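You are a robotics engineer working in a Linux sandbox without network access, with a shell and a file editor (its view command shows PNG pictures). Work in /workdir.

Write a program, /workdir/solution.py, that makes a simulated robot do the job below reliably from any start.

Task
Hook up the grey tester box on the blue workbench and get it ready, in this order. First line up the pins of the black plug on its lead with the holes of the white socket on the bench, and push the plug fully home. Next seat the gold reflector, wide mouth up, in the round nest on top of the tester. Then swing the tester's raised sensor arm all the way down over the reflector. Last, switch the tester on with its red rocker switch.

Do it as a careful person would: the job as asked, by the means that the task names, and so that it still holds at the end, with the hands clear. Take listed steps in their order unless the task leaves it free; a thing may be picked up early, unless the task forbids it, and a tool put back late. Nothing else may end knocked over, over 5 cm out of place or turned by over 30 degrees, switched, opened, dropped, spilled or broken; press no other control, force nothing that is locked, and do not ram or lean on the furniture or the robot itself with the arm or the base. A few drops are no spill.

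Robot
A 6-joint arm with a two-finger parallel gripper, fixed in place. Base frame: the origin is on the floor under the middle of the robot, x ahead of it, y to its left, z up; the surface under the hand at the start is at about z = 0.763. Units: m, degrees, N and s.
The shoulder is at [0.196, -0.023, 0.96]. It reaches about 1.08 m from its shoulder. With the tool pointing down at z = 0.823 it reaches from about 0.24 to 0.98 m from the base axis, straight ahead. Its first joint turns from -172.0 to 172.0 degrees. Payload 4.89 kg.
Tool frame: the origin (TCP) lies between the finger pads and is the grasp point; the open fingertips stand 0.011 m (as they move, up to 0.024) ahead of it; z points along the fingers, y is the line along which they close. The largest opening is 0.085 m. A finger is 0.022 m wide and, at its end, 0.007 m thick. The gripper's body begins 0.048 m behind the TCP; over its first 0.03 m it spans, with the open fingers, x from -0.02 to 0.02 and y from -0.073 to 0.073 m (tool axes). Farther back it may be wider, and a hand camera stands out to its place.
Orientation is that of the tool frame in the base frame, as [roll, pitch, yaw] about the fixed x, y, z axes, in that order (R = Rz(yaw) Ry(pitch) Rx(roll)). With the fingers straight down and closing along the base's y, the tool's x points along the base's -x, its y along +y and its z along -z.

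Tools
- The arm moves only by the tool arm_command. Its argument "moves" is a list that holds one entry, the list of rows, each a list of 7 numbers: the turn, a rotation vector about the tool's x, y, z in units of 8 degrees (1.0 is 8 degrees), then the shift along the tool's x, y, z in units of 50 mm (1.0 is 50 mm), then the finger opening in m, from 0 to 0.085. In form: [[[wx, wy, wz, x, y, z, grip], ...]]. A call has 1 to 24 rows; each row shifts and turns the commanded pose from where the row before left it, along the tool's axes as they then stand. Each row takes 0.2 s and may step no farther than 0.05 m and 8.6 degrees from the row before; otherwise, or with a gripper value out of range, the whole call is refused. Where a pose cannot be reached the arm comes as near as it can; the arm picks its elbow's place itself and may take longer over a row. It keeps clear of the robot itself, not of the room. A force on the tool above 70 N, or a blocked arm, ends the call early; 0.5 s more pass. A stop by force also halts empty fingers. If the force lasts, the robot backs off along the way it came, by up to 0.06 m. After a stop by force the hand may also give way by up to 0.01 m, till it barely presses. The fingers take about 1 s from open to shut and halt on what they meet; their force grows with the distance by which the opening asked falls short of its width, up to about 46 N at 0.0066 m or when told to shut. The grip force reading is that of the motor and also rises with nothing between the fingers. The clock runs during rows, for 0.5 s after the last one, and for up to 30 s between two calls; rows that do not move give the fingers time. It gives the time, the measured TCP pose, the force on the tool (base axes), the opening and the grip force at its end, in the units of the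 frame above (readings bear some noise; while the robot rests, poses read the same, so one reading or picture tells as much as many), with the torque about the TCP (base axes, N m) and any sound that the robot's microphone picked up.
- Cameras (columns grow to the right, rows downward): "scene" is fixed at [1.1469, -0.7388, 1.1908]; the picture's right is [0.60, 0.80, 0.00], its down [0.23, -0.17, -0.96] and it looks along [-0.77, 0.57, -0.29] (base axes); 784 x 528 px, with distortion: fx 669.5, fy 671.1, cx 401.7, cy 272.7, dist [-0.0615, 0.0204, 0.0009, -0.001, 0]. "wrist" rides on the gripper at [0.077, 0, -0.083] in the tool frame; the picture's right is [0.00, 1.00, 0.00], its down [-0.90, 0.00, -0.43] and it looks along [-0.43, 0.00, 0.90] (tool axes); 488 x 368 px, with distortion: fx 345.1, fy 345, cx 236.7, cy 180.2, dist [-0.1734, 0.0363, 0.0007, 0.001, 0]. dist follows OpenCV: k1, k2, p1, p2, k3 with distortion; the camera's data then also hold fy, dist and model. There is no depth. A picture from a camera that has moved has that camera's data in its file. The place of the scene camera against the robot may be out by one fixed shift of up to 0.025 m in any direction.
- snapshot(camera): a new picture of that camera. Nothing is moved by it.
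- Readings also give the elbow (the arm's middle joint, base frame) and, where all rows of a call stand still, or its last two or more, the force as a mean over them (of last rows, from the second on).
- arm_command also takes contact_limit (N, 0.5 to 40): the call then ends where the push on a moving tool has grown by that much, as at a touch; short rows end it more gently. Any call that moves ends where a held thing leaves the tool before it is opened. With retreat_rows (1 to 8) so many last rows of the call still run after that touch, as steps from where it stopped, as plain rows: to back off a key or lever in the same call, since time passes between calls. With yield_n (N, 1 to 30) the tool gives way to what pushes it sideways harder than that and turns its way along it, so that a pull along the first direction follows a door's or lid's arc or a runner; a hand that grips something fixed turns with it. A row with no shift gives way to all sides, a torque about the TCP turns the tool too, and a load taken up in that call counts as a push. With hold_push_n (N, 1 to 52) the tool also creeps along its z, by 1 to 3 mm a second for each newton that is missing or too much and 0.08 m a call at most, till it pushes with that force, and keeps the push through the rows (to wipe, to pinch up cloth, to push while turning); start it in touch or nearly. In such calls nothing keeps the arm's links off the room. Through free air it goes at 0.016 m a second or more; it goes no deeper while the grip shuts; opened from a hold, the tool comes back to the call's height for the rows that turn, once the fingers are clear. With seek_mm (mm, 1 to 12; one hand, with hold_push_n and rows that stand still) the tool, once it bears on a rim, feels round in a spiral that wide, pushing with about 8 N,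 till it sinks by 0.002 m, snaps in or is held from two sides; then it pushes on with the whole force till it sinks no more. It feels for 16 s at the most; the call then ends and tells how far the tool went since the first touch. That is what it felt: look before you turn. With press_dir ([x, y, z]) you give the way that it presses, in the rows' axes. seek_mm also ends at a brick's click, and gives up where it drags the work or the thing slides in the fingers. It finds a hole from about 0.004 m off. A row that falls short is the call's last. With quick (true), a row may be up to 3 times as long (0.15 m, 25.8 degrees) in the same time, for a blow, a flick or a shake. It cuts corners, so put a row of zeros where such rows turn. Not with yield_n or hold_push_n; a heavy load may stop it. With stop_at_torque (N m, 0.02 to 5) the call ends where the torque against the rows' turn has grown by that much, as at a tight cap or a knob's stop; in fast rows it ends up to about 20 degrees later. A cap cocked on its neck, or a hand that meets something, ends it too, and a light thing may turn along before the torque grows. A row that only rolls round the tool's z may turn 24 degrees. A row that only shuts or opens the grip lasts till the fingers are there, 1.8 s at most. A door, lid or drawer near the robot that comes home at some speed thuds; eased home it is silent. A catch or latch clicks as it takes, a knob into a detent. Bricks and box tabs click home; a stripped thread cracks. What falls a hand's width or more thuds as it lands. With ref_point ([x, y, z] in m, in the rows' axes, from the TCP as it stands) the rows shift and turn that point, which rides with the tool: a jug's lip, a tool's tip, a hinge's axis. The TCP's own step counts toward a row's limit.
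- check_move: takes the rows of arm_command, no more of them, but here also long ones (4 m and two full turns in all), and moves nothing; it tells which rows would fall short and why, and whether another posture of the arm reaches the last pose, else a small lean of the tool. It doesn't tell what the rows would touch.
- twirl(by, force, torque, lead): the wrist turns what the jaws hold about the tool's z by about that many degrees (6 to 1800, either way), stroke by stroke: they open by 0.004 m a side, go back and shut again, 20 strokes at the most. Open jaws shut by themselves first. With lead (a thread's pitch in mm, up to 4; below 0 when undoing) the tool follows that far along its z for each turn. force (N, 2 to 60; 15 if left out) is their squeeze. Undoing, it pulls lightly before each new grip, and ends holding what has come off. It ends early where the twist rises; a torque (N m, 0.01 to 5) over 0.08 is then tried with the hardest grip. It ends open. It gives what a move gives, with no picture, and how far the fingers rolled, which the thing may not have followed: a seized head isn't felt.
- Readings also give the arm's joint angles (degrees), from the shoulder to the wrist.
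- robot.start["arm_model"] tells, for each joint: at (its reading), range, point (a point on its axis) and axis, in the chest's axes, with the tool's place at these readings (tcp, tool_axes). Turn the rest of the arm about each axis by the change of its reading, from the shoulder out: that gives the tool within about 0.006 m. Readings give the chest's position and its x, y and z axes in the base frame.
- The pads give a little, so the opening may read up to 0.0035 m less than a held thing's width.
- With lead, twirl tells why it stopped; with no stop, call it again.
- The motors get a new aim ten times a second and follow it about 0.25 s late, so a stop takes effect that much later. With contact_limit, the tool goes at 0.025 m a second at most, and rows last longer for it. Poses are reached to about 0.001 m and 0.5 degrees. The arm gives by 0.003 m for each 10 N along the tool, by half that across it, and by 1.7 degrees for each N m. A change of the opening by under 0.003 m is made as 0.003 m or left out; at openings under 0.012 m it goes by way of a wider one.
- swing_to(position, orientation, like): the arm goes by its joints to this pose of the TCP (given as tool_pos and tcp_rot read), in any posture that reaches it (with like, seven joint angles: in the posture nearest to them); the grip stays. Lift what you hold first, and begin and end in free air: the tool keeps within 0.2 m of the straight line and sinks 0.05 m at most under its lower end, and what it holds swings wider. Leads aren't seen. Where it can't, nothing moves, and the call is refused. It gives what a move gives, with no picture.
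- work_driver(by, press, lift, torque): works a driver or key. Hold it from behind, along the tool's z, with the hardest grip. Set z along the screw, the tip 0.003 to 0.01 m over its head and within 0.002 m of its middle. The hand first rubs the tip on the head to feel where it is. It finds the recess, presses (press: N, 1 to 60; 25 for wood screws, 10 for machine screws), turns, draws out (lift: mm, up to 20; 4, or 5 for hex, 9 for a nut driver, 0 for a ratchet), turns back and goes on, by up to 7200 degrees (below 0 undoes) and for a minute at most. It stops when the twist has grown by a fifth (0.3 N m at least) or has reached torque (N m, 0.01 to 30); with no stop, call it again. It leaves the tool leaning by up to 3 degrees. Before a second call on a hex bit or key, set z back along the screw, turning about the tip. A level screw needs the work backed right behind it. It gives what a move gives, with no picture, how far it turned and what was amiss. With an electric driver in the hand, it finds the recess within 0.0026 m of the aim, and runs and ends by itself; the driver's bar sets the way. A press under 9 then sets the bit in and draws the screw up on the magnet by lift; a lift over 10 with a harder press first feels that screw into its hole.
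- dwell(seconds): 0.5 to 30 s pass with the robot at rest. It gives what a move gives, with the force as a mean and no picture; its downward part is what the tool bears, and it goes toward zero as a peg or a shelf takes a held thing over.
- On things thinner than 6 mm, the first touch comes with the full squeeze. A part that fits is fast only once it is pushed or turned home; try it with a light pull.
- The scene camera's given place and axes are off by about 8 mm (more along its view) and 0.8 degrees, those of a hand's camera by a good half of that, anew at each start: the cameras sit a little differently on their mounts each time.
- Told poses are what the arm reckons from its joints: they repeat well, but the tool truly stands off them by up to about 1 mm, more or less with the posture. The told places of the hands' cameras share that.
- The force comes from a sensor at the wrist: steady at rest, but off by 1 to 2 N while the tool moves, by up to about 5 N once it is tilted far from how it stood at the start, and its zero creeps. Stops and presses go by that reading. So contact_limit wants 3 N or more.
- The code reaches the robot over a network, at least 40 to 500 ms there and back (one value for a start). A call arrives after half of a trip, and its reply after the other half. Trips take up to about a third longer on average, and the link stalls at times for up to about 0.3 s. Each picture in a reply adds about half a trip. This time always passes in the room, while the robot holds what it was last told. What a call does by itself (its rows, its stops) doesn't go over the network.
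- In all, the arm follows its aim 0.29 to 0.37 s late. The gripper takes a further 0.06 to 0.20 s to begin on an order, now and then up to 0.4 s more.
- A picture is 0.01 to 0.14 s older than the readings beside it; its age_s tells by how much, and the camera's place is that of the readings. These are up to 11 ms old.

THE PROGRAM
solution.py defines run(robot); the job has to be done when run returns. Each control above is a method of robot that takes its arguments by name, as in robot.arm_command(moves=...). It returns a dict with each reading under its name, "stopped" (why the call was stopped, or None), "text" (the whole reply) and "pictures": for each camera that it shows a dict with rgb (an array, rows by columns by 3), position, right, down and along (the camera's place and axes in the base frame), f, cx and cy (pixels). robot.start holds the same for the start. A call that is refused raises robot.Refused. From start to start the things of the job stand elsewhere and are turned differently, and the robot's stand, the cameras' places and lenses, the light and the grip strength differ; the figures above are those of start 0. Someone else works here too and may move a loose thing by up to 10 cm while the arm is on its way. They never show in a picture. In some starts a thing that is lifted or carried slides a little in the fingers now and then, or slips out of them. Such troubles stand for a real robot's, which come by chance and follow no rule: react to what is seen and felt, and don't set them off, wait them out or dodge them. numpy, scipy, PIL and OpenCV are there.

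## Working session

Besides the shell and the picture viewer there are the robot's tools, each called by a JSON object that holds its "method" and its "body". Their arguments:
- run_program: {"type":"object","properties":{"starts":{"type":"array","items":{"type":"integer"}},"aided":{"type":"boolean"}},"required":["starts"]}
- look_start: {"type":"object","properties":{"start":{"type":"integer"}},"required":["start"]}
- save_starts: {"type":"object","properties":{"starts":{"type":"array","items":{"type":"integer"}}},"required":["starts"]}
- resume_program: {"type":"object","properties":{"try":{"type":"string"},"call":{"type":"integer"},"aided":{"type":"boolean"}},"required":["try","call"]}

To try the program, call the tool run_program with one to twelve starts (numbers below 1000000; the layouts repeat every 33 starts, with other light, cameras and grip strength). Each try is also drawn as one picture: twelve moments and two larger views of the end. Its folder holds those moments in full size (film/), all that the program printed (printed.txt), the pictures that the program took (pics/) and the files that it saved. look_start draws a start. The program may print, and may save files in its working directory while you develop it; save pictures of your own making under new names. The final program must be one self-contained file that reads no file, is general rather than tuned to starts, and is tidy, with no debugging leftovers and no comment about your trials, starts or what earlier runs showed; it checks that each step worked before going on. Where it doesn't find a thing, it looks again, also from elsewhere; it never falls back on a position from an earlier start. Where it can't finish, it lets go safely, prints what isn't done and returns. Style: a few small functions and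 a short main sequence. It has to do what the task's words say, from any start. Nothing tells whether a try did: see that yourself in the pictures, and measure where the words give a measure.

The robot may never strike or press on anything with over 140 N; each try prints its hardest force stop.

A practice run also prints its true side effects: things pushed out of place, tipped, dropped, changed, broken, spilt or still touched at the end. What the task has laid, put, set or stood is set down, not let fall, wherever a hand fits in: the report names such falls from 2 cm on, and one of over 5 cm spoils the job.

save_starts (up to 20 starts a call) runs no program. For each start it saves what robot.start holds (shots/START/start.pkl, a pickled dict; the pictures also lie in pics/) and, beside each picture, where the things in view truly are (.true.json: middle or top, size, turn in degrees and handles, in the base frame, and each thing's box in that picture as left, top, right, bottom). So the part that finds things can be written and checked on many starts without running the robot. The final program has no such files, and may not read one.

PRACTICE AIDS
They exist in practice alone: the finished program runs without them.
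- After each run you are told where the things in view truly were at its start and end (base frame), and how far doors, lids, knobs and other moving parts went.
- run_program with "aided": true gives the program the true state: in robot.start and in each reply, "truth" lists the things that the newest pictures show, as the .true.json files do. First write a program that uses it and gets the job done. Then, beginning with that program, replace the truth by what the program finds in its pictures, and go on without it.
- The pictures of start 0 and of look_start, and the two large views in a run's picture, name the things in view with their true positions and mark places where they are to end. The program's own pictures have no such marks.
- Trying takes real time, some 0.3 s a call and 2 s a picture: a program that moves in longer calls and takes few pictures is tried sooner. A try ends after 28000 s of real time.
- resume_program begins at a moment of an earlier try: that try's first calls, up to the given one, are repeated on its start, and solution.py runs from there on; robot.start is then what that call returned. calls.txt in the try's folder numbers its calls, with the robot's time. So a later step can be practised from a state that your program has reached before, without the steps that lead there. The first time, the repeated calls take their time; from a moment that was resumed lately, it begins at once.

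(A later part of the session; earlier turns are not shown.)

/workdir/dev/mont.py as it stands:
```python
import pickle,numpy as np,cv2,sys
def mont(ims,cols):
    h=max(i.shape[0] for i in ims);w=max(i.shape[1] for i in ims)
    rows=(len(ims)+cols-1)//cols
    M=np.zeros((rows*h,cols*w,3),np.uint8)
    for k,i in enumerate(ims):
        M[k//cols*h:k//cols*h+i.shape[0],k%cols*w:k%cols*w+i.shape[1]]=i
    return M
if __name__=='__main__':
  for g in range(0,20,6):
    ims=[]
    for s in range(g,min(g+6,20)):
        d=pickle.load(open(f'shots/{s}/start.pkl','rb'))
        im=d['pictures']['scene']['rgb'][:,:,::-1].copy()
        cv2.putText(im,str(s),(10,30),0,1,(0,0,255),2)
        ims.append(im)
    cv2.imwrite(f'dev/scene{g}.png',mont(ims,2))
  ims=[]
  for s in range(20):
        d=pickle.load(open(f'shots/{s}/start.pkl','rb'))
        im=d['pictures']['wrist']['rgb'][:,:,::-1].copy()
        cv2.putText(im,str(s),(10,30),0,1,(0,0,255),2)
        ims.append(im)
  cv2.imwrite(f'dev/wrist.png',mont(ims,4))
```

```bash
cd /workdir/dev; sed -n 520,1160p main.py
```

```text
# ---------------------------------------------------------------- the bench

class Bench:
    """The fixed things, as far as they are found, and the hand's ways among them."""

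    def __init__(self, hand):
        self.hand = hand
        self.tester = self.socket = None
        self.arm_angle = None
        self.sightings = []
        self.doubted = np.zeros(3)

    @property
    def top(self):
        return BENCH_ABOUT if self.tester is None else self.tester[0][2] - TESTER_HEIGHT

    def raised(self, pose, extra=0.0):
        """The pose, lifted to a height at which the hand passes over everything."""
        height = self.top + TESTER_HEIGHT + KNOB_TOP + 0.045 + extra
        return in_reach(shifted(pose, UP * max(height - pose[0][2], 0)))

    def approach(self, grip):
        """The stops by which the hand comes down to a grip."""
        return [self.raised(backed(grip, 0.055)), backed(grip, 0.055), grip]

    def head(self, angle):
        """The pose under the sensor head, x away from the post; at angle 0 it is over the nest."""
        out = yawed(-angle) @ -POST
        return placed(self.tester, POST + out), self.tester[1] @ yawed(heading(out))

    def at_knob(self, angle):
        """The hand's pose with the sensor arm's knob between the fingers."""
        place, axes = self.head(angle)
        return place + UP * (HEAD_TOP + 0.004 + tip_reach(0.02)), axes @ facing(0)

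    def solids(self):
        """The fixed things as (pose, box) pairs."""
        found = [] if self.socket is None else [(self.socket, box) for box in SOCKET_BOXES]
        if self.tester is not None:
            post = POST + [-0.011, -0.011, 0.0], POST + [0.011, 0.011, HEAD_TOP]
            found += [(self.tester, box) for box in (TESTER_BOX, NEST_BOX, post)]
        if self.arm_angle is not None:
            found += [(self.head(self.arm_angle), box) for box in (
                ((-0.09, -0.008, 0.095), (0.0, 0.008, HEAD_TOP)),
                ((-0.018, -0.018, 0.09), (0.018, 0.018, HEAD_TOP)),
                ((-0.008, -0.008, HEAD_TOP), (0.008, 0.008, KNOB_TOP)))]
        return found

    def room(self, points):
        """The distance of each point from the fixed things."""
        return np.min([box_distance(box, local(pose, points)) for pose, box in self.solids()], 0, initial=1.0)

    def crowding(self, stops, opening, margin, load=()):
        """How much room the hand and its load lack of the margin, over all steps through the stops."""
        points = np.vstack([hand_points(opening), *load])
        points = np.array([placed(pose, points) for pose in stops[:1] + path(stops, 0.015)])
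        room = np.minimum(self.room(points), points[..., 2] - self.top).min(1)
        return np.linalg.norm(np.maximum(margin - room, 0))

    def go(self, goal):
        """Take the empty hand to the goal, over the top of things unless the straight way is free."""
        hand, stops = self.hand, [goal]
        far = np.linalg.norm((goal[0] - hand.pose[0])[:2]) > 0.15
        if far or self.crowding([hand.pose, goal], hand.width, 0.025) > 0:
            stops = [self.raised(hand.pose), self.raised(goal), goal]
        if not hand.move(*stops):
            hand.rise(0.03)

    def look(self, target, distance, turn=0.0, lean=0.0):
        """A view of the target, with the wrist turned by `turn` from its middle."""
        self.go(in_reach(self.hand.viewpoint(target, distance, bearing(target) + 180 + turn, lean)))
        return self.hand.view()

    def sweep(self, near, height):
        """Views with a level grid under each: of the place `near`, then ever farther from it."""
        stations = [yawed(angle) @ [radius, 0.0, 0.0] + SHOULDER
                    for radius in (0.42, 0.63, 0.84) for angle in np.arange(-90, 46, 14 / radius)]
        stations.sort(key=lambda s: np.linalg.norm((s - near)[:2]))
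        for target, turn in [(near, 0)] + [(s, 0) for s in stations] + [(near, 90), (near, -90)]:
            target = np.r_[target[:2], self.top + height]
            yield self.look(target, 0.42, turn), level_grid(target, 0.33, 0.0015)

    def calibrate(self):
        """Adjust the camera's mount, the tester and the socket to their sightings; tell whether they agree."""
        things = [name for name in ("tester", "socket") if getattr(self, name) is not None]

        def misses(x):
            self.hand.mount[:] = x[:6]
            for name, (*place, yaw) in zip(things, x[6:].reshape(-1, 4)):
                setattr(self, name, (np.array(place), yawed(yaw)))
            seen = [view.project(placed(getattr(self, name), mark)) - pixel
                    for view, name, mark, pixel in self.sightings]
            return np.r_[np.ravel(seen) / 0.3, x[:3] / 0.01, x[3:6] / 0.008]

        start = [np.r_[place, heading(axes[:, 0])] for place, axes in (getattr(self, n) for n in things)]
        x = least_squares(misses, np.concatenate([self.hand.mount, *start]), x_scale="jac").x
        x = least_squares(misses, x, x_scale="jac", loss="cauchy", f_scale=1.5).x
        pixels = 0.3 * np.abs(misses(x)[:-6]).reshape(-1, 2)
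        names = np.array([name for _, name, _, _ in self.sightings])
        return all(np.median(pixels[names == name]) < 0.4 for name in things)


def watched_place(robot):
    """The place at bench height that the scene camera is aimed at, brought within easy reach."""
    eye, axes = View(robot.start["pictures"]["scene"], np.zeros(6)).pose
    sight = axes @ [0.0, 0.25, 1.0]
    place = eye + sight * (BENCH_ABOUT - eye[2]) / min(sight[2], -0.2)
    place[:2] = unit(place[:2]) * np.clip(np.linalg.norm(place[:2]), 0.5, 0.75)
    return place


def measure_tester(bench):
    """Sight the tester's marks from three sides; tell whether they bear it out."""
    middle = placed(bench.tester, [0.06, -0.01, 0.0])
    views = [bench.look(middle, 0.33, turn) for turn in (80, -10, -100)]
    bench.sightings = []
    for view in views:
        for mark, found in zip(TESTER_MARKS, tester_marks(view, level_grid(middle, 0.12, 0.001))):
            near = [p for p in found if np.linalg.norm(local(bench.tester, p) - mark) < 0.028]
            bench.sightings += [(view, "tester", mark, view.project(p)) for p in near[:1]]
    return (len(bench.sightings) >= 7 and bench.calibrate()
            and sum(shows_tester(view, bench.tester) for view in views) > 1)


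def find_tester(bench):
    for view, grid in bench.sweep(watched_place(bench.hand.robot), TESTER_HEIGHT):
        bench.tester = tester_in(view, grid)
        if bench.tester is not None and measure_tester(bench):
            bench.arm_angle = sensor_arm_angle(bench)
            return
        bench.tester, bench.hand.mount[:] = None, 0
    raise Unfinished("the tester was not found")


def sensor_arm_angle(bench):
    """The angle at which the sensor head's outline matches two new pictures best."""
    views = [bench.look(placed(bench.tester, POST + [-0.04, 0.02, HEAD_TOP]), 0.3, turn) for turn in (-60, 40)]

    def contrast(angle):
        total = 0.0
        for view in views:
            points, normals = outline(view, HEAD, bench.head(angle), 36)
            inner, outer = view.at(np.array([points - normals * 0.0015, points + normals * 0.0015]))[..., 1]
            total += np.nansum(np.clip(np.log(outer / inner), -0.3, 0.3))
        return total
    angles = np.arange(-6, 140, 0.5)
    return angles[ndimage.gaussian_filter1d([contrast(a) for a in angles], 1.5).argmax()]


def measure_socket(bench):
    """Sight the socket's holes from three sides and close by; tell whether they bear it out."""
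    middle, along = bench.socket[0], bench.socket[1][:, 0]
    count = len(bench.sightings)
    for turn, lean in ((-110, 0), (-25, -20), (65, 0)):
        view = bench.look(middle, 0.18, turn, lean)
        holes = holes_in(view, level_grid(middle, 0.05, 0.0004))
        if holes is not None:
            for mark, hole in zip(SOCKET_HOLES, sorted(holes, key=lambda p: -p @ along)):
                bench.sightings.append((view, "socket", mark, view.project(hole)))
    return len(bench.sightings) >= count + 4 and bench.calibrate()


def find_socket(bench):
    """Find the socket; its x points away from the tester."""
    known = list(bench.sightings)
    for view, grid in bench.sweep(placed(bench.tester, LEAD_OUTLET + [0.2, 0, 0]), SOCKET_HEIGHT):
        holes = holes_in(view, grid)
        if holes is None:
            continue
        middle, along = holes.mean(0), holes[0] - holes[1]
        bench.socket = middle, yawed(heading(along * (along @ (middle - bench.tester[0]))))
        if measure_socket(bench):
            return
        bench.socket, bench.sightings = None, list(known)
        bench.calibrate()
    raise Unfinished("the socket was not found")


# ---------------------------------------------------------------- loose things

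def find_loose(bench, near, height, blobs_in, pose_in):
    """Sweep for a loose thing and measure it from three sides: its pose and those views."""
    rejected = []
    bench.hand.grip(OPEN)
    for view, grid in bench.sweep(near, height):
        for hint in sorted(blobs_in(bench, view, grid)[:3], key=lambda p: np.linalg.norm(p - near)):
            if sum(np.linalg.norm(hint - r) < 0.03 for r in rejected) > 1:
                continue
            views = [bench.look(hint, 0.31, turn) for turn in (80, 0, -80)]
            seen = [blobs_in(bench, v, level_grid(hint, 0.08, 0.001)) for v in views]
            middles = [min(s, key=lambda p: np.linalg.norm(p - hint)) for s in seen if s]
            if len(middles) > 1:
                pose = pose_in(bench, views, crossing([v for v, s in zip(views, seen) if s], middles))
                if pose is not None:
                    return pose, views
            rejected.append(hint)
    return None, None


def pick(bench, shape, shade, pose, grip, opening, squeeze):
    """Take hold of the thing; tell whether the fingers have shut on it.

    A thing that seems to have moved is left, unless it has been measured again in the same place.
    """
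    hand = bench.hand
    hand.grip(opening)
    bench.go(backed(grip, 0.055))
    seen, score = fit([hand.view()], shape, shade, pose, slack=(0.002,) * 3 + (2,) * 3, reaches=(6, 4, 3, 3))
    moved = score < 0.4 or np.linalg.norm(seen[0] - pose[0]) > 0.005
    if moved and np.linalg.norm(pose[0] - bench.doubted) > 0.004:
        bench.doubted = pose[0]
        return False
    hand.move(grip, step=0.005, contact_limit=6)
    if np.linalg.norm(hand.pose[0] - grip[0]) > 0.004:
        hand.let_go(opening)
        return False
    hand.grip(squeeze)
    return True


def set_down(bench):
    """Lower whatever is in the fingers until it rests on something."""
    hand = bench.hand
    if hand.width > hand.opening + 0.003:
        hand.feel(UP * min(bench.top + 0.025 - hand.pose[0][2], 0), 4)


def slid(hand, held, x, z, turn):
    """The held thing's pose after a slide along the pads and a turn between them."""
    place = placed(hand.pose, local(hand.pose, held[0]) * [1, 0, 1] + [x, 0, z])
    return place, rotation(hand.pose[1][:, 1] * np.radians(turn)) @ held[1]


# ---------------------------------------------------------------- the plug

def plug_blobs(bench, view, grid):
    """Dark blobs of the plug's size, off the tester and within its lead's length."""
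    r, g, b = np.moveaxis(view.at(grid), -1, 0)
    tester = view.cover([placed(pose, box_points(box))
                         for pose, box in bench.solids() if pose is not bench.socket])
    tester = cv2.remap(np.uint8(tester), np.float32(view.project(grid)), None, cv2.INTER_NEAREST)
    dark = (g < 0.45) | ((g < 0.95) & (blurred(r / (g + b), 1.0) > 0.565))
    found = blobs(dark & (r < 0.8 * (g + b)) & (tester == 0), grid, 0.021)
    return [p for p in found if np.linalg.norm(local(bench.tester, p) - LEAD_OUTLET) < LEAD_LENGTH]


def lead_seen(views, pose):
    """How plainly a dark lead leaves the plug along its -x."""
    stub = placed(pose, [[(-x, y, 0.0) for x in np.arange(0.02, 0.034, 0.002)] for y in (-0.007, 0, 0.007)])
    lines = [not_plug(view.at(stub)) for view in views]
    return np.nansum([np.clip(np.log(np.minimum(s[0], s[2]) / s[1]), -0.1, 0.3) for s in lines])


def plug_pose(bench, views, middle):
    """The plug's pose, if a block of its size shows here; the lead tells which way round it is."""
    leans = [np.zeros(3), *circle(0.45, count=4)]
    guesses = [(middle, yawed(yaw) @ rotation(lean)) for yaw in range(0, 90, 18) for lean in leans]
    (place, axes), _ = best_fit(views, PLUG, not_plug, guesses)
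    turned = [(place, axes @ turn) for turn in Rotation.create_group("O").as_matrix()]
    fits = [fit(views, PLUG, not_plug, pose, reaches=(3, 2, 2)) for pose in turned if tilt(pose[1]) < 60]
    pose, score = max(fits, key=lambda f: f[1] + 0.05 * lead_seen(views, f[0]))
    return pose if score > 0.5 and 0.01 < pose[0][2] - bench.top < 0.12 else None


def lead_winding(bench, plug, views):
    """How far the lead turns left on its way from the tester to the plug, found by following it."""
    outlet = placed(bench.tester, LEAD_OUTLET)
    point, back = placed(plug, [-PLUG_HALF[0], 0, 0]), heading(-plug[1][:, 0])
    start = back
    for _ in range(18):
        point[2] = max(point[2] - 0.002, bench.top + 0.006)
        bends = np.arange(-28, 29, 4)
        ahead = np.array([point + np.outer([0.006, 0.010, 0.014], yawed(back + b)[:, 0]) for b in bends])
        shades = np.nan_to_num([not_plug(view.at(ahead)) for view in views], nan=0.7)
        back += bends[(shades.mean((0, 2)) + 0.0005 * np.abs(bends)).argmin()]
        point = point + 0.008 * yawed(back)[:, 0]
    back += wrapped(heading(outlet - point) - back)
    back += wrapped(heading(-bench.tester[1][:, 0]) - back)
    return start - back


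def plug_grips():
    """Grips as (side, lean, slide, depth, share): by the sides, off centre, and over the lead by the top."""
    leans, slides = (0, -15, 15, -30, 30), (0, -0.008, 0.008)
    return [*itertools.product((0, 180), leans[:3], [0], (0.009, 0.014, 0.019), (0, 0.2, 0.4)),
            *itertools.product((0, 180), leans, slides, (0.016, 0.024), [0]),
            *itertools.product((90, 270), leans, slides, [0.027], [0])]


def plug_way(bench, plug, winding, margin):
    """Stops to the plug, above it and over the socket: with room, a firm grip and unwinding the lead."""
    unwind = wrapped(heading(bench.socket[1][:, 0]) - heading(plug[1][:, 0]) + winding) - winding
    options = []
    for side, lean, slide, depth, share in plug_grips():
        tool = facing(side, lean)
        grip = placed(plug, tool @ [slide, 0, -depth]), righted(plug[1], share) @ tool
        goal = placed(bench.socket, tool @ [slide, 0, -depth] + UP * 0.058), bench.socket[1] @ tool
        stops = [*bench.approach(grip), shifted(grip, UP * max(goal[0][2] - grip[0][2], 0.02)), goal]
        cost = (4000 * bench.crowding(stops + [shifted(goal, -UP * 0.04)], PLUG_OPENING, margin)
                + 20 * (abs(spin_between(grip, goal) - unwind) > 180) + strain(grip) + strain(goal)
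                + 1.5 * share * tilt(plug[1]) + 0.4 * abs(lean) + 100 * depth + side / 360
                + 1000 * abs(slide) + 3000 * max(depth - 0.02, 0))
        options.append((cost, stops))
    return bench.hand.cheapest(options)


def holds_plug(hand):
    return 0.031 < hand.width < 0.039


def plug_in_hand(hand, expected):
    """The held plug's pose, allowing for a slide in the fingers, and how well it matches."""
    guesses = [slid(hand, expected, *x) for x in itertools.product(
        (0, -0.007, 0.007), (0, 0.007, 0.014), (0, -15, 15, -30, 30))]
    pinched = np.abs(hand.pose[1][:, 1] @ expected[1]) > 0.7
    slack = *np.where(pinched, 0.001, 0.01), *np.where(pinched, 15, [0.5, 0.5, 1])
    return best_fit([hand.view()], PLUG, not_plug, guesses, slack=slack, reaches=(14, 10, 8, 6, 4, 3, 3, 3))


def insert_plug(bench, plug):
    """Line the held plug's pins up with the holes, feel them in and push."""
    hand, above = bench.hand, shifted(bench.socket, UP * 0.008 - PIN_TIPS)
    for _ in range(3):
        plug, score = plug_in_hand(hand, plug)
        start = hand.pose
        if score < 0.6 or not hand.move(carried(start, plug, above), step=0.006):
            return
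        hand.feel(-UP * 0.018, 5)
        if not holds_plug(hand):
            return
        hand.push(48, seek_mm=5)
        tips = local(bench.socket, placed(carried(plug, start, hand.pose), PIN_TIPS))
        if tips[2] < -0.004 or not holds_plug(hand):
            return
        hand.rise(0.02)
        plug = carried(plug, start, hand.pose)


def bring_plug(bench, plug, way):
    """Carry the plug to the socket and insert it; one that is gripped askew is only stood upright."""
    hand = bench.hand
    _, _, grip, *stops = way
    if not pick(bench, PLUG, not_plug, plug, grip, PLUG_OPENING, 0.0):
        return False
    start = hand.pose
    if hand.width > 0.039:
        hand.move(carried(start, plug, (plug[0] + UP * 0.02, righted(plug[1]))), step=0.004)
    arrived = holds_plug(hand) and hand.move(*stops, step=0.02) and holds_plug(hand)
    if arrived:
        squared = rotation(np.cross(plug[1] @ np.round(grip[1][:, 1] @ plug[1]), grip[1][:, 1]))
        insert_plug(bench, carried((plug[0], squared @ plug[1]), start, hand.pose))
    if "sank" not in (hand.reading["stopped"] or ""):
        set_down(bench)
    hand.let_go(0.055)
    return arrived


def plug_gap(bench):
    """The gap under a plug that is seen standing with its pins in the holes, else None."""
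    home = shifted(bench.socket, UP * PLUG_HALF[2])
    bench.hand.grip(OPEN)
    views = [bench.look(home[0], 0.2, turn, -15) for turn in (-60, 30)]
    guesses = [shifted(home, UP * z) for z in np.arange(0, 0.018, 0.004)]
    plug, score = best_fit(views, PLUG, not_plug, guesses, slack=(0.003, 0.003, 0.01, 5, 5, 3))
    tips, gap = local(bench.socket, placed(plug, PIN_TIPS)), plug[0][2] - home[0][2]
    askew = np.degrees(np.linalg.norm(turn_of(home[1].T @ plug[1])))
    return gap if score > 0.55 and np.linalg.norm(tips[:2]) < 0.003 and tips[2] < -0.003 and askew < 10 else None


def press_plug_home(bench):
    """Press on the back of a plug that stands in the holes; tell whether it is then seen home."""
    hand, gap = bench.hand, plug_gap(bench)
    for allowed in (0.001, 0.001, 0.0015):
        if gap is None:
            return False
        hand.grip(0.0)
        over = gap + 2 * PLUG_HALF[2] + tip_reach(0.0) + 0.01
        bench.go((bench.socket[0] + UP * over, bench.socket[1] @ facing(0)))
        hand.feel(-UP * 0.02, 5)
        hand.push(52)
        hand.rise(0.08)
        gap = plug_gap(bench)
        if gap is not None and gap < allowed:
            return True
    return False


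def plug_in(bench):
    """Find, bring and insert the plug until it is seen fully home; each new try asks for more room."""
    near = (placed(bench.tester, LEAD_OUTLET) + bench.socket[0]) / 2
    for margin in np.linspace(0.004, 0.008, TRIES):
        plug, views = find_loose(bench, near, 0.033, plug_blobs, plug_pose)
        if plug is None:
            raise Unfinished("the plug was not found")
        arrived = bring_plug(bench, plug, plug_way(bench, plug, lead_winding(bench, plug, views), margin))
        near = bench.hand.pose[0]
        if arrived and press_plug_home(bench):
            return
    raise Unfinished("the plug did not go home")


# ---------------------------------------------------------------- the reflector

def gold_blobs(bench, view, grid):
    """Yellow blobs of the reflector's size that the arm can reach."""
    return [p for p in blobs(yellow(view.at(grid)) > 0, grid, 0.034) if np.linalg.norm(p - SHOULDER) < 0.87]


def reflector_pose(bench, views, middle):
    """The reflector's pose, if it shows here: upright, on its side or on its mouth."""
    leans = [np.zeros(3), *circle(0.55, count=6), *circle(1.0, count=12), np.array([np.pi, 0, 0])]
    guesses = [(middle + rotation(lean) @ UP * out - UP * 0.008, rotation(lean))
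               for lean in leans for out in (-0.008, 0.006, 0.02)]
    pose, score = best_fit(views, BOWL, not_gold, guesses, reaches=(10, 8, 6, 4, 3, 3, 3))
    if placed(pose, REFLECTOR_FOOT)[2] < bench.top - 0.02:
        pose, score = fit(views, BOWL, not_gold, (pose[0], pose[1] * [1, -1, -1]))
    return pose if score > 0.5 and -0.005 < pose[0][2] - bench.top < 0.12 else None


def reflector_in_hand(hand, expected):
    """The pose near the expected one whose bowl covers the gold in the picture best."""
    view = hand.view()
    gold = yellow(view.rgb)

    def pose_at(x):
        place, axes = slid(hand, expected, 0.004 * x[0], 0.004 * x[1], 10 * x[2])
        return place, rotation(np.cross(hand.pose[1][:, 1], axes[:, 2]) * 0.07 * x[3]) @ axes

    def misfit(x):
        bowl, mouth, hole = (view.cover([placed(pose_at(x), ring)]) for ring in (BOWL[0], MOUTH, FOOT_HOLE))
        return 60 * x @ x - gold[bowl & ~(mouth & hole)].sum()

    x = min(map(np.array, itertools.product(range(-2, 3), range(-1, 5), range(-5, 6), [0])), key=misfit)
    x = minimize(misfit, x, method="Nelder-Mead", options=dict(initial_simplex=x + 0.7 * np.eye(5, 4))).x
    return pose_at(x)


def over_nest(bench, reflector):
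    """The pose in which the tool has most room while its reflector hangs upright over the nest."""
    mouth = bench.tester[0] + UP * (NEST_BOX[1][2] + 0.015) - REFLECTOR_FOOT
    options = []
    for turn in range(0, 360, 15):
        pose = carried(bench.hand.pose, reflector, (mouth, yawed(turn) @ righted(reflector[1])))
        stops = [pose, shifted(pose, -UP * 0.028), backed(pose, 0.06)]
        options.append((1000 * bench.crowding(stops, OPEN, 0.02) + strain(stops[-1])
                        - bench.head(0)[1][:, 0] @ pose[1][:, 0], stops))
    return bench.hand.cheapest(options)[0]


def reflector_grip(bench, reflector):
    """A grip across the rim that has room, with the tool as upright as may be before and after."""
    axes = reflector[1] @ yawed(heading(UP @ reflector[1]))
    if tilt(axes) < 8:
        axes = bench.head(0)[1]
    options = []
    for turn, lean in itertools.product(range(0, 360, 30), (0, -20, 20, -35, 35, 48, 58)):
        tool = axes @ facing(turn, lean)
        grip = reflector[0] + tool[:, 2] * 0.006, tool
        stops = bench.approach(grip)
        options.append((4000 * bench.crowding(stops, OPEN, 0.008) + strain(grip)
                        + ((lean - 3) ** 2 + (180 - tilt(tool)) ** 2) / 200 + abs(wrapped(turn)) / 360, stops))
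    return bench.hand.cheapest(options)[-1]


def way_to_nest(bench, reflector):
    """Stops that lift the held reflector and take it to the nest, round the sensor arm or else over it."""
    start, goal = bench.hand.pose, over_nest(bench, reflector)
    lifted = np.r_[start[0][:2], max(goal[0][2], start[0][2] + 0.025)], start[1]
    load = local(start, placed(reflector, BOWL[0]))
    options = [(1.0, [lifted, bench.raised(lifted, 0.035), bench.raised(goal, 0.035), goal])]
    for via in [0.5 * (lifted[0] - goal[0]), *circle(0.15, count=12), *circle(0.25, count=12)]:
        length = np.linalg.norm(goal[0] + via - lifted[0]) + np.linalg.norm(via)
        options.append((length, [lifted, shifted(goal, via), goal]))
    return bench.hand.cheapest((cost + 100 * bench.crowding(stops, OPEN, 0.015, load), stops)
                               for cost, stops in options)


def holds_reflector(hand):
    return 0.0685 < hand.width < 0.079


def lower_reflector(bench, reflector):
    """Bring the held reflector's foot over the nest and down into it."""
    hand = bench.hand
    for _ in range(3):
        start, reflector = hand.pose, reflector_in_hand(hand, reflector)
        hand.move(over_nest(bench, reflector), step=0.006)
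        if holds_reflector(hand):
            hand.feel(-UP * 0.036, 4)
        foot = local(bench.tester, placed(carried(reflector, start, hand.pose), REFLECTOR_FOOT))
        if foot[2] < 0.005 or not holds_reflector(hand):
            return
        hand.rise(0.028 - foot[2])
        reflector = carried(reflector, start, hand.pose)
    set_down(bench)


def bring_reflector(bench, reflector):
    """Carry the reflector to the nest and set it in; tell whether it got there."""
    hand = bench.hand
    if not pick(bench, BOWL, not_gold, reflector, reflector_grip(bench, reflector), OPEN, 0.066):
        return False
    start = hand.pose
    arrived = holds_reflector(hand) and hand.move(*way_to_nest(bench, reflector), step=0.02)
    if arrived:
        lower_reflector(bench, carried(reflector, start, hand.pose))
    else:
        set_down(bench)
    hand.let_go(OPEN)
    return arrived


def lay_on_side(bench, reflector):
    """Take a reflector that stands on its mouth by the rim and roll it over the rim's edge."""
    options = []
    for turn in range(0, 360, 20):
        tool = facing(turn, -20)
        grip = reflector[0] - tool @ [0.011, 0.0, tip_reach(0.073)], tool
        edge = reflector[0] + yawed(turn) @ [-0.037, 0.0, 0.0]
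        roll = [carried(grip, (edge, tool), (edge + UP * 0.002, facing(turn, lean)))
                for lean in range(-10, 71, 10)]
        stops = [*bench.approach(grip), *roll, backed(roll[-1], 0.06)]
        options.append((4000 * bench.crowding(stops, OPEN, 0.008) + abs(wrist_angle(grip)) / 360, stops))
    _, _, grip, *roll, _ = bench.hand.cheapest(options)
    if pick(bench, BOWL, not_gold, reflector, grip, OPEN, 0.064):
        bench.hand.move(*roll, contact_limit=15)
        bench.hand.let_go(OPEN)


def reflector_seated(bench):
    """Whether the reflector's rim is seen where it lies when the foot is down in the nest."""
    home = shifted(bench.tester, -REFLECTOR_FOOT)
    views = [bench.look(home[0], 0.3, turn) for turn in (80, 0, -80)]
    (place, axes), score = fit(views, BOWL, not_gold, home, slack=(0.001,) * 3 + (1,) * 3, reaches=(3, 3))
    return score > 0.45 and np.linalg.norm(place - home[0]) < 0.004 and tilt(axes) < 6


def seat_reflector(bench):
    """Find and bring the reflector until it is seen mouth up in the nest."""
    near = 0.6 * bench.tester[0] + 0.4 * SHOULDER
    for _ in range(TRIES):
        reflector, _ = find_loose(bench, near, -REFLECTOR_FOOT[2], gold_blobs, reflector_pose)
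        if reflector is None:
            raise Unfinished("the gold reflector was not found")
        if tilt(reflector[1]) > 110:
            lay_on_side(bench, reflector)
            near = reflector[0]
            continue
        arrived = bring_reflector(bench, reflector)
        near = bench.hand.pose[0]
        if arrived and reflector_seated(bench):
            return
    raise Unfinished("the reflector is not seated")


# ---------------------------------------------------------------- the sensor arm and the switch

def lead_knob(bench, force):
    """With the knob loosely between the fingers, lead it round and push it to its stop."""
    hand = bench.hand
    for _ in range(TRIES):
        out = local(bench.tester, hand.pose[0]) - POST
        angle = wrapped(heading(-POST) - heading(out))
        if angle > 6:
            hand.move(*[bench.at_knob(a) for a in np.arange(angle, 1, -3)])
        else:
            hand.move(*[bench.at_knob(a) for a in np.arange(angle, -9, -1.5)], contact_limit=force)
        if angle <= 6 and not hand.lost:
            return


def swing_sensor_arm(bench):
    """Take the sensor arm round by its knob, harder each time, until it is seen at its stop."""
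    hand = bench.hand
    for force in (12, 22, 35):
        hand.grip(0.04)
        knob = bench.at_knob(bench.arm_angle)
        bench.go(shifted(knob, UP * 0.04))
        if not hand.feel(knob[0] - hand.pose[0], 6):
            hand.grip(0.022)
            lead_knob(bench, force)
        hand.let_go(0.04)
        hand.grip(OPEN)
        bench.arm_angle = sensor_arm_angle(bench)
        if bench.arm_angle < 2:
            return
    raise Unfinished("the sensor arm is not at its stop")


def display_lit(bench):
    """Whether bright figures stand out on the tester's display."""
    glass = placed(bench.tester, box_points(DISPLAY_BOX, 0.0005))
    bench.go(bench.hand.viewpoint(glass.mean(0), 0.28, heading(-bench.tester[1][:, 0]), 10))
    dark, bright = np.nanpercentile(bench.hand.view().at(glass[:, None])[..., 1], [15, 92])
    return bright - dark > 0.25


def press_rocker(hand):
    """Press ever harder, until the rocker has tipped and gives no more."""
    hand.feel(-UP * 0.02, 3)
    heights = [hand.pose[0][2]]
    for force in (10, 16, 24, 32, 40):
        hand.feel(-UP * 0.02, force)
        heights.append(hand.pose[0][2])
        if heights[0] - heights[-1] > 0.002 and heights[-2] - heights[-1] < 0.0008:
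            return


def switch_on(bench):
    """Press the raised end of the rocker until the display is seen lit."""
    hand = bench.hand
    for _ in range(3):
        hand.grip(0.0)
        bench.go((placed(bench.tester, ROCKER_ON_END + UP * (tip_reach(0.0) + 0.012)),
                  bench.tester[1] @ facing(180)))
        press_rocker(hand)
        hand.rise(0.06)
        if display_lit(bench):
            return
    raise Unfinished("the tester's display did not light up")


# ---------------------------------------------------------------- the job

def give_up(bench, steps, why):
    print(f"Stopped: {why}. Not done:", ", ".join(step.__name__.replace("_", " ") for step in steps))
    set_down(bench)
    bench.hand.let_go(OPEN)


def run(robot):
    bench = Bench(Hand(robot))
    steps = [find_tester, find_socket, plug_in, seat_reflector, swing_sensor_arm, switch_on]
    for done, step in enumerate(steps):
        try:
            step(bench)
        except (Unfinished, robot.Refused, np.linalg.LinAlgError) as why:
            return give_up(bench, steps[done:], why)
```

```bash
cd /workdir/dev; cat t36.py; cat wrapgrips.py; cat wrap.py; cat trace.py; cat replay.py; cat show.py; cat calls.py; ls /workdir /workdir/*/ | head -80
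```

```text
from t32 import *
import main, main_v6 as v6
from multiprocessing import Pool
v6.Hand.reaches=lambda s,st:True
def rm(b,stops,opening=PLUG_OPENING):
    pts=np.array([placed(p,hand_points(opening)) for p in stops[:1]+path(stops,0.004)])
    return np.minimum(b.room(pts),pts[...,2]-b.top).min()
def desc(b,plug,way):
    g=way[2]; t=b.socket[1].T@way[-1][1]
    return 'side %4.0f lean %3.0f off %s room %.1f'%(heading(t[:,0]),np.degrees(np.arcsin(t[2,0])),np.round(local(g,plug[0])*1000),rm(b,way)*1000)
def job(d):
    run,start=int(os.path.basename(d)[:3]),int(d.split('start')[1])
    R=Run(run,start); b=R.bench
    l=[l for l in open(d+'/dbg.txt') if 'plug_pose [' in l or ' plug [' in l]
    if not l: return None
    k=int(l[0].split()[0]); views=[R.view(j) for j in R.snaps() if j<=k][-3:]
    mid=np.array(re.search(r'\[(.*?)\]',l[0])[1].split(),float)
    plug=plug_pose(b,views,mid)
    if plug is None: return f'{run} {start} none'
    w=lead_winding(b,plug,views); t0=time.time()
    way=plug_way(b,plug,w,0.004); t1=time.time()
    b6=v6.Bench(v6.Hand(R)); b6.tester,b6.socket,b6.arm_angle=b.tester,b.socket,b.arm_angle
    return f'{run} {start} L{start%33} tilt {tilt(plug[1]):.0f} | {desc(b,plug,way)} | old {desc(b,plug,v6.plug_way(b6,plug,w))} | {t1-t0:.1f}s'
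if __name__=='__main__':
    ds=[d for d in sorted(glob.glob('/workdir/runs/0*_start*')) if int(os.path.basename(d)[:3]) in (11,12,13,16,29) and os.path.exists(d+'/log.pkl')]
    with Pool(2) as P:
        for r in P.imap(job,ds):
            if r: print(r)

def _force_grips():
    real_way, real_grips = plug_way, plug_grips
    def way(bench, plug, winding, margin):
        rng = np.random.default_rng(int(abs(plug[0][0]) * 1e5))
        cramped = min(bench.room(plug[0]), bench.room(plug[0] + UP * 0.1)) < 0.045
        some = [g for g in real_grips()[54:] if (g[0] % 180 or g[3] > 0.02 and g[2]) and rng.uniform() < (0.3 if g[0] % 180 else 0.1)]
        globals()["plug_grips"] = real_grips if cramped or margin > 0.0041 else lambda: some
        w = real_way(bench, plug, winding, margin)
        t = bench.socket[1].T @ w[-1][1]
        print("grip", "own" if cramped else "forced", "side %.0f lean %.0f" % (heading(t[:, 0]), np.degrees(np.arcsin(t[2, 0]))), np.round(local(w[2], plug[0]) * 1000))
        return w
    globals()["plug_way"] = way
    def stop(bench): raise Unfinished("test ends here")
    globals()["seat_reflector"] = stop
_force_grips()


_run = run
def run(robot):
    import pickle
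    log = [("start", {}, robot.start)]
    class Proxy:
        start = robot.start; Refused = robot.Refused
        def __getattr__(self, name):
            def call(**k):
                r = getattr(robot, name)(**k); log.append((name, k, r))
                if r.get("stopped") and "as much as was asked" not in r["stopped"] and "sank and bears" not in r["stopped"]: print("  #%d %s" % (len(log) - 1, r["stopped"][:110]))
                if "out of reach" in r.get("text",""): print("  #%d %s" % (len(log) - 1, r["text"][r["text"].index("out of reach")+40:][:100].splitlines()[0]))
                if r.get("heard") and r["heard"]!="snap": print("  #%d heard %s" % (len(log) - 1, r["heard"]))
                return r
            return call
    import sys, builtins
    globals()["print"] = lambda *a: builtins.print("%3d" % (len(log) - 1), *a)
    out = sys.stdout; sys.stdout = open("dbg.txt", "w")
    try: _run(Proxy())
    finally:
        sys.stdout.close(); sys.stdout = out
        pickle.dump(log, open("log.pkl", "wb"))

def _trace():
    import functools
    def short(x):
        if isinstance(x, tuple) and len(x) == 2 and getattr(x[1], "shape", None) == (3, 3):
            return "%s yaw %.1f tilt %.1f" % (np.round(x[0], 4), heading(x[1][:, 0]), tilt(x[1]))
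        if isinstance(x, tuple): return " ".join(short(y) for y in x)
        return "%.4f" % x if isinstance(x, (float, np.floating)) else str(x)
    def wrap(name, after=None):
        f = globals()[name]
        @functools.wraps(f)
        def g(*a, **k):
            r = f(*a, **k)
            print(name, after(a, r) if after else short(r))
            return r
        globals()[name] = g
    for n in "measure_tester measure_socket sensor_arm_angle best_fit plug_pose reflector_pose plug_gap reflector_seated display_lit press_plug_home".split(): wrap(n)
    wrap("pick", lambda a, r: "%s width %.4f" % (r, a[0].hand.width))
    wrap("find_socket", lambda a, r: "found %s %s %s %s %.2f %.2f" % (np.round(a[0].tester[0], 4), np.round(a[0].socket[0], 4), a[0].arm_angle, np.round(a[0].hand.mount * 1000, 2), heading(a[0].tester[1][:, 0]), heading(a[0].socket[1][:, 0])))
_trace()
"""helpers to rebuild Hand/Bench from a run log"""
import pickle,glob,re,numpy as np,cv2,sys
sys.path.insert(0,'/workdir/dev')
from main import *
from mont import mont
np.set_printoptions(precision=1,suppress=True,linewidth=200)
def u8(a): return np.clip(np.nan_to_num(a),0,255).astype(np.uint8)
class Run:
    def __init__(s,run,start):
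        s.d=glob.glob(f'/workdir/runs/{run:03d}_start{start}')[0]; s.L=pickle.load(open(s.d+'/log.pkl','rb'))
        s.start=s.L[0][2]; s.hand=Hand(s); s.bench=Bench(s.hand)
        line=[l for l in open(s.d+'/dbg.txt') if 'found [' in l]; line=[l[l.index('found'):] for l in line]
        if line:
            x=[float(v) for v in re.findall(r'-?\d+\.?\d*(?:e-?\d+)?',line[0])]
            s.hand.mount[:]=np.array(x[7:13])/1000; t,k=np.array(x[:3]),np.array(x[3:6])
            yt,yk=x[13:15] if len(x)>13 else [heading(k-t)-heading([0.445,0.059])]*2
            s.bench.tester=t,yawed(yt); s.bench.socket=k,yawed(yk); s.bench.arm_angle=x[6]
    def snapshot(s,camera): return s.L[s.k][2]
    def view(s,k):
        s.k=k; s.hand.reading=[r for t,a,r in s.L[:k] if 'tool_pos' in r][-1]; return s.hand.view()
    def bgr(s,k): return list(s.L[k][2]['pictures'].values())[0]['rgb'][:,:,::-1].copy()
    def snaps(s): return [k for k,(t,a,r) in enumerate(s.L) if t=='snapshot']
def crop(R,k,shape,pose,W=70,S=3.0,n=36,extra=()):
    v=R.view(k); c=v.project(pose[0] if shape is None else placed(pose,shape[0]).mean(0)); x,y=int(c[0]),int(c[1])
    A=np.array([[S,0,-(x-W)*S],[0,S,-(y-W)*S]],float)
    im=cv2.warpAffine(R.bgr(k),A,(int(2*W*S),int(2*W*S)),flags=cv2.INTER_CUBIC)
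    for ps,col in [(pose,(0,0,255))]+[(e,(0,255,0)) for e in extra]:
        if shape is None: continue
        p,_=outline(v,shape,ps,n)
        for q in v.project(p): cv2.circle(im,tuple(np.int32(np.round(A@[*q,1]))),1,col,-1)
    cv2.putText(im,f'{R.d.split("/")[-1]} {k}',(5,20),0,0.6,(255,0,255),2)
    return im
import pickle,cv2,sys,glob
sys.path.insert(0,'/workdir/dev')
from mont import mont
d=glob.glob(f'/workdir/runs/{int(sys.argv[1]):03d}_start{sys.argv[2]}')[0]
L=pickle.load(open(d+'/log.pkl','rb'))
lo,hi=(int(sys.argv[3]),int(sys.argv[4])) if len(sys.argv)>3 else (0,9999)
ims=[]
for k,(t,_,r) in enumerate(L):
  if lo<=k<=hi:
   for c,p in r.get('pictures',{}).items():
    im=cv2.resize(p['rgb'][:,:,::-1],(440,332),interpolation=cv2.INTER_AREA)
    cv2.putText(im,f'{k}',(10,30),0,1,(0,0,255),2); ims.append(im)
for g in range(0,len(ims),16): cv2.imwrite(f'/workdir/dev/m{g//16}.png',mont(ims[g:g+16],4))
print(len(ims))
import pickle,sys,glob,numpy as np
d=glob.glob(f'/workdir/runs/{int(sys.argv[1]):03d}_start{sys.argv[2]}')[0]
L=pickle.load(open(d+'/log.pkl','rb'))
lo,hi=int(sys.argv[3]),int(sys.argv[4])
for k,(t,a,r) in enumerate(L):
    if lo<=k<=hi:
        o={x:y for x,y in a.items() if x!='moves'}
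        print(k,t,len(a['moves'][0]) if 'moves' in a else '',o,*[r.get(x) for x in ('clock','tool_pos','tcp_rot','wrist_force','grip_width','grip_force')],r.get('heard',''),(r.get('stopped') or '')[:70])
/workdir:
dev
pics
runs
shots
solution.py
start0

/workdir/dev/:
base.py
base2.py
brief.sh
calls.py
core.py
data.py
false_sock.npy
m0.png
m1.png
m2.png
m3.png
m4.png
main.py
main_v1.py
main_v2.py
main_v3.py
main_v4.py
main_v5.py
main_v6.py
main_v7.py
marks.py
mont.py
mounts.pkl
plugfit.py
replay.py
scene0.png
scene12.png
scene18.png
scene6.png
show.py
smoke.py
t1.py
t10.py
t11.py
t12.py
t13.py
t14.py
t15.py
t16.py
t17.py
t18.py
t19.py
t1b.py
t2.py
t20.py
t21.py
t22.py
t23.py
t24.py
t25.py
t26.py
t27.py
t28.py
t29.py
t3.py
t30.py
t31.py
t32.py
t33.py
t34.py
t35.py
t36.py
t4.py
t5.py
t6.py
t7.py
t8.py
t9.py
tab.py
trace.py
wrap.py
```

```bash
cd /workdir/dev; cat ../runs/031_start62/dbg.txt; python calls.py 31 62 28 62; python show.py 31 62 26 70
```

```text
  8 measure_tester True
 12 sensor_arm_angle 119.5000
 20 measure_socket True
 20 find_socket found [ 0.6254 -0.4976  0.8082] [ 0.8852 -0.1308  0.8052] 119.5 [ 0.71 -0.83 -2.03  0.01  5.31 -1.09] 46.62 46.69
 29 best_fit [ 0.5868 -0.3166  0.7916] yaw 91.2 tilt 33.3 0.6777
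 29 plug_pose [ 0.5868 -0.3166  0.7916] yaw -88.8 tilt 33.3
 30 grip own side 180 lean -30 [ 0. -0. 16.]
 35 pick True width 0.0359
 38 best_fit [ 0.8847 -0.1306  0.8639] yaw 41.6 tilt 79.9 0.7672
 39   #39 rm can: row 9 (row 9: joint 3 at its end (1 is at the shoulder); short by 0.003 m and 6.0 degrees)
 42   #42 rm can: row 2 (row 2: joint 3 at its end (1 is at the shoulder); short by 0.013 m and 0.0 degrees)
 44   #44 rm can: row 2 (row 2: joint 3 at its end (1 is at the shoulder); short by 0.004 m and 6.0 degrees)
 45   #45 rm can: row 2 (row 2: joint 3 at its end (1 is at the shoulder); short by 0.008 m and 0.0 degrees)
 48 best_fit [ 0.883  -0.131   0.8356] yaw 45.4 tilt 2.9 0.2608
 48 plug_gap None
 48 press_plug_home False
 57 best_fit [ 0.7675 -0.2048  0.7858] yaw -34.3 tilt 48.9 0.8548
 57 plug_pose [ 0.7675 -0.2048  0.7858] yaw -34.4 tilt 48.9
 58 grip forced side -90 lean -15 [ 0.  0. 27.]
 64 pick True width 0.0343
 66 best_fit [ 0.8871 -0.1329  0.86  ] yaw 47.2 tilt 1.4 0.8120
 71   #71 rm can: row 4 (row 4: joint 3 at its end (1 is at the shoulder); short by 0.016 m and 0.0 degrees)
 77 best_fit [ 0.885  -0.1308  0.8198] yaw 46.9 tilt 0.6 0.9202
 77 plug_gap -0.0004
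 87 best_fit [ 0.8851 -0.1307  0.8198] yaw 46.9 tilt 0.6 0.9098
 87 plug_gap -0.0005
 87 press_plug_home True
 87 Stopped: test ends here. Not done: stop, swing sensor arm, switch on
28 arm_command 12 {} 50.2 [0.6172, -0.2635, 0.9941] [179.9, -0.3, 57.4] [-0.1, -0.2, -0.1] 0.0853 0.1  
29 snapshot  {'camera': 'wrist'} None None None None None None  
30 check_move 20 {} None None None None None None  
31 arm_command 1 {} 62.3 [0.6171, -0.2638, 0.994] [180.0, -0.3, 57.5] [-0.2, -0.3, -0.4] 0.0463 0.2  
32 arm_command 9 {} 64.9 [0.5519, -0.2796, 0.8425] [142.2, 26.2, 73.5] [0.6, -2.1, -1.5] 0.0463 0.0  
33 snapshot  {'camera': 'wrist'} None None None None None None  
34 arm_command 13 {'contact_limit': 6} 68.4 [0.5791, -0.3086, 0.8023] [142.3, 26.2, 73.5] [0.2, -1.7, -1.5] 0.0463 0.1  
35 arm_command 1 {} 70.6 [0.5791, -0.3085, 0.8022] [142.5, 26.3, 73.3] [0.2, -2.0, -1.4] 0.0359 56.6  
36 arm_command 24 {} 76.2 [0.8292, -0.1652, 0.8766] [173.7, 29.5, -159.0] [-1.6, -0.8, -2.0] 0.0364 57.5  
37 arm_command 5 {} 78.0 [0.8792, -0.1362, 0.877] [-179.9, 30.3, -133.2] [-1.2, -0.7, -1.7] 0.0364 57.6  
38 snapshot  {'camera': 'wrist'} None None None None None None  
39 arm_command 12 {} 81.0 [0.8891, -0.1258, 0.8618] [179.9, -29.3, -132.1] [0.9, -2.1, -0.9] 0.0364 57.4  
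40 arm_command 20 {'contact_limit': 4} 83.0 [0.8884, -0.1258, 0.8439] [179.9, -29.3, -132.2] [1.2, -1.4, 0.8] 0.0364 57.2  stopped in row 7: the force on the tool changed by as much as was aske
41 arm_command 1 {} 84.4 [0.8884, -0.1258, 0.8439] [179.9, -29.3, -132.2] [1.7, -0.8, 0.4] 0.0556 0.0  
42 arm_command 6 {} 85.5 [0.8913, -0.1219, 0.8542] [179.9, -29.2, -132.2] [1.1, -1.5, -0.3] 0.0556 0.0  
43 arm_command 1 {} 87.1 [0.8912, -0.1219, 0.8542] [179.9, -29.2, -132.2] [0.8, -1.2, 0.3] 0.0853 0.0  
44 arm_command 23 {} 88.3 [0.8879, -0.1206, 0.8562] [-179.8, -27.1, -138.0] [1.3, -1.3, 0.4] 0.0853 0.2  
45 arm_command 3 {} 89.5 [0.886, -0.1204, 0.8788] [-179.5, -26.6, -138.1] [1.4, -0.8, -0.2] 0.0853 0.0  
46 snapshot  {'camera': 'wrist'} None None None None None None  
47 arm_command 10 {} 92.4 [0.8516, -0.1388, 0.912] [-179.8, 14.8, -167.5] [-0.2, -0.3, -0.9] 0.0853 0.0  
48 snapshot  {'camera': 'wrist'} None None None None None None  
49 arm_command 1 {} 93.6 [0.8518, -0.1387, 0.9119] [-179.8, 14.8, -167.5] [-0.5, -0.1, -1.0] 0.0853 0.0  
50 arm_command 7 {} 95.8 [0.7922, -0.0926, 1.0928] [179.9, 0.1, 163.0] [0.2, -0.3, -0.1] 0.0853 0.1  
51 snapshot  {'camera': 'wrist'} None None None None None None  
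52 arm_command 12 {} 99.1 [0.7328, -0.2458, 0.9938] [-179.9, -0.1, -125.9] [0.1, 0.1, 0.2] 0.0853 0.0  
53 snapshot  {'camera': 'wrist'} None None None None None None  
54 arm_command 12 {} 102.5 [0.715, -0.1763, 0.9947] [-179.9, -0.2, 154.2] [0.0, -0.7, 0.0] 0.0853 0.1  
55 snapshot  {'camera': 'wrist'} None None None None None None  
56 arm_command 12 {} 105.8 [0.7791, -0.1457, 0.9932] [-180.0, -0.2, 74.3] [-0.7, -0.5, -0.1] 0.0853 0.0  
57 snapshot  {'camera': 'wrist'} None None None None None None  
58 check_move 17 {} None None None None None None  
59 arm_command 1 {} 118.0 [0.7791, -0.1458, 0.9932] [180.0, -0.2, 74.4] [-0.4, -0.3, 0.0] 0.0463 0.0  
60 arm_command 24 {} 123.6 [0.7933, -0.1658, 0.8595] [179.9, -32.5, -130.9] [1.9, -1.1, 0.6] 0.0463 0.0  
61 arm_command 2 {} 124.8 [0.7935, -0.1666, 0.854] [179.8, -34.1, -124.2] [1.4, -1.0, 0.6] 0.0463 0.0  
62 snapshot  {'camera': 'wrist'} None None None None None None  
12
```

```bash
cd /workdir/dev; cat t32.py; ls ../runs | tail -40; cat ../runs/031_start27/dbg.txt
```

```text
from replay import *
import os,time
import main_v5 as old
np.set_printoptions(precision=3,suppress=True,linewidth=200)
def room(b,stops,opening,load=()):
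    points = np.vstack([hand_points(opening), *load])
    points = np.array([placed(pose, points) for pose in stops[:1] + path(stops, 0.01)])
    gaps = [box_distance(box, local(pose, points)) for pose, box in b.solids()]
    return np.min([points[..., 2] - b.top, *gaps], (0, 2)).min()
def setpose(h,p):
    h.reading=dict(h.reading); h.reading['tool_pos']=list(p[0]); h.reading['tcp_rot']=list(Rotation.from_matrix(p[1]).as_euler('xyz',degrees=True))
Hand.reaches=lambda s,stops: True
old.Hand.reaches=lambda s,stops: True
if __name__=='__main__':
  for d in sorted(glob.glob('/workdir/runs/0*_start*')):
    run,start=int(os.path.basename(d)[:3]),int(d.split('start')[1])
    if run not in (11,12,21,22,23,24) or not os.path.exists(d+'/log.pkl'): continue
    R=Run(run,start); b,h=R.bench,R.hand
    for l in open(d+'/dbg.txt'):
        m=re.search(r'reflector_pose \[(.*?)\] yaw (\S+) tilt (\S+)',l)
        if not m or float(m[3])>10: continue
        refl=np.array(m[1].split(),float),np.eye(3)
        t0=time.time()
        g=reflector_grip(b,refl); setpose(h,g); t1=time.time()
        st=way_to_nest(b,refl); t2=time.time()
        load=local(g,placed(refl,BOWL[0]))
        print(run,start,local(b.tester,refl[0]),'grip room %.3f tilt %.0f'%(room(b,b.approach(g),OPEN),180-tilt(g[1])),'HIGH' if len(st)==4 else local(b.tester,st[1][0]),'room %.3f'%room(b,st,OPEN),'with load %.3f'%room(b,st,OPEN,load),'t %.1f %.1f'%(t1-t0,t2-t1))
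022_start81
022_start82
023_start82
024_start104
024_start106
024_start108
024_start83
024_start84
024_start85
025_start106
026_start101
026_start103
026_start112
026_start115
026_start137
026_start83
027_start20
027_start21
027_start22
027_start23
027_start24
027_start25
027_start26
027_start27
027_start28
027_start29
028_start27
029_start27
029_start35
029_start56
029_start57
029_start62
030_start27
031_start27
031_start35
031_start38
031_start56
031_start57
031_start60
031_start62
 20 measure_tester True
 24 sensor_arm_angle 120.0000
 32 measure_socket True
 32 find_socket found [ 0.5575 -0.5048  0.804 ] [ 0.8273 -0.1455  0.801 ] 120.0 [-0.78 -0.13  1.21 -3.89 -0.2  -0.5 ] 45.35 45.41
 41 best_fit [ 0.7489 -0.1698  0.7929] yaw -30.8 tilt 2.8 0.7752
 41 plug_pose [ 0.7489 -0.1698  0.7929] yaw 149.2 tilt 2.8
 42 grip own side 90 lean 0 [ 0.  0. 27.]
 47 pick True width 0.0348
 49 best_fit [ 0.8271 -0.1451  0.8481] yaw 44.9 tilt 24.4 0.6229
 55   #55 rm can: row 5 (row 5: joint 3 at its end (1 is at the shoulder); short by 0.011 m and 0.0 degrees)
 60 best_fit [ 0.827  -0.1454  0.826 ] yaw 44.2 tilt 1.0 0.1453
 60 plug_gap None
 60 press_plug_home False
 69 best_fit [ 0.8033 -0.1666  0.8288] yaw 87.3 tilt 50.7 0.8603
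 69 plug_pose [ 0.8033 -0.1666  0.8288] yaw 87.3 tilt 50.8
 91 grip own side 90 lean -30 [ 0. -0. 27.]
 96 pick True width 0.0344
 98 best_fit [ 0.8274 -0.1457  0.8554] yaw 45.7 tilt 0.5 0.8222
108 best_fit [ 0.8261 -0.145   0.827 ] yaw 46.0 tilt 1.2 0.6771
108 plug_gap 0.0110
118 best_fit [ 0.8275 -0.1454  0.8156] yaw 45.8 tilt 0.5 0.8499
118 plug_gap -0.0004
118 press_plug_home True
118 Stopped: test ends here. Not done: stop, swing sensor arm, switch on
```

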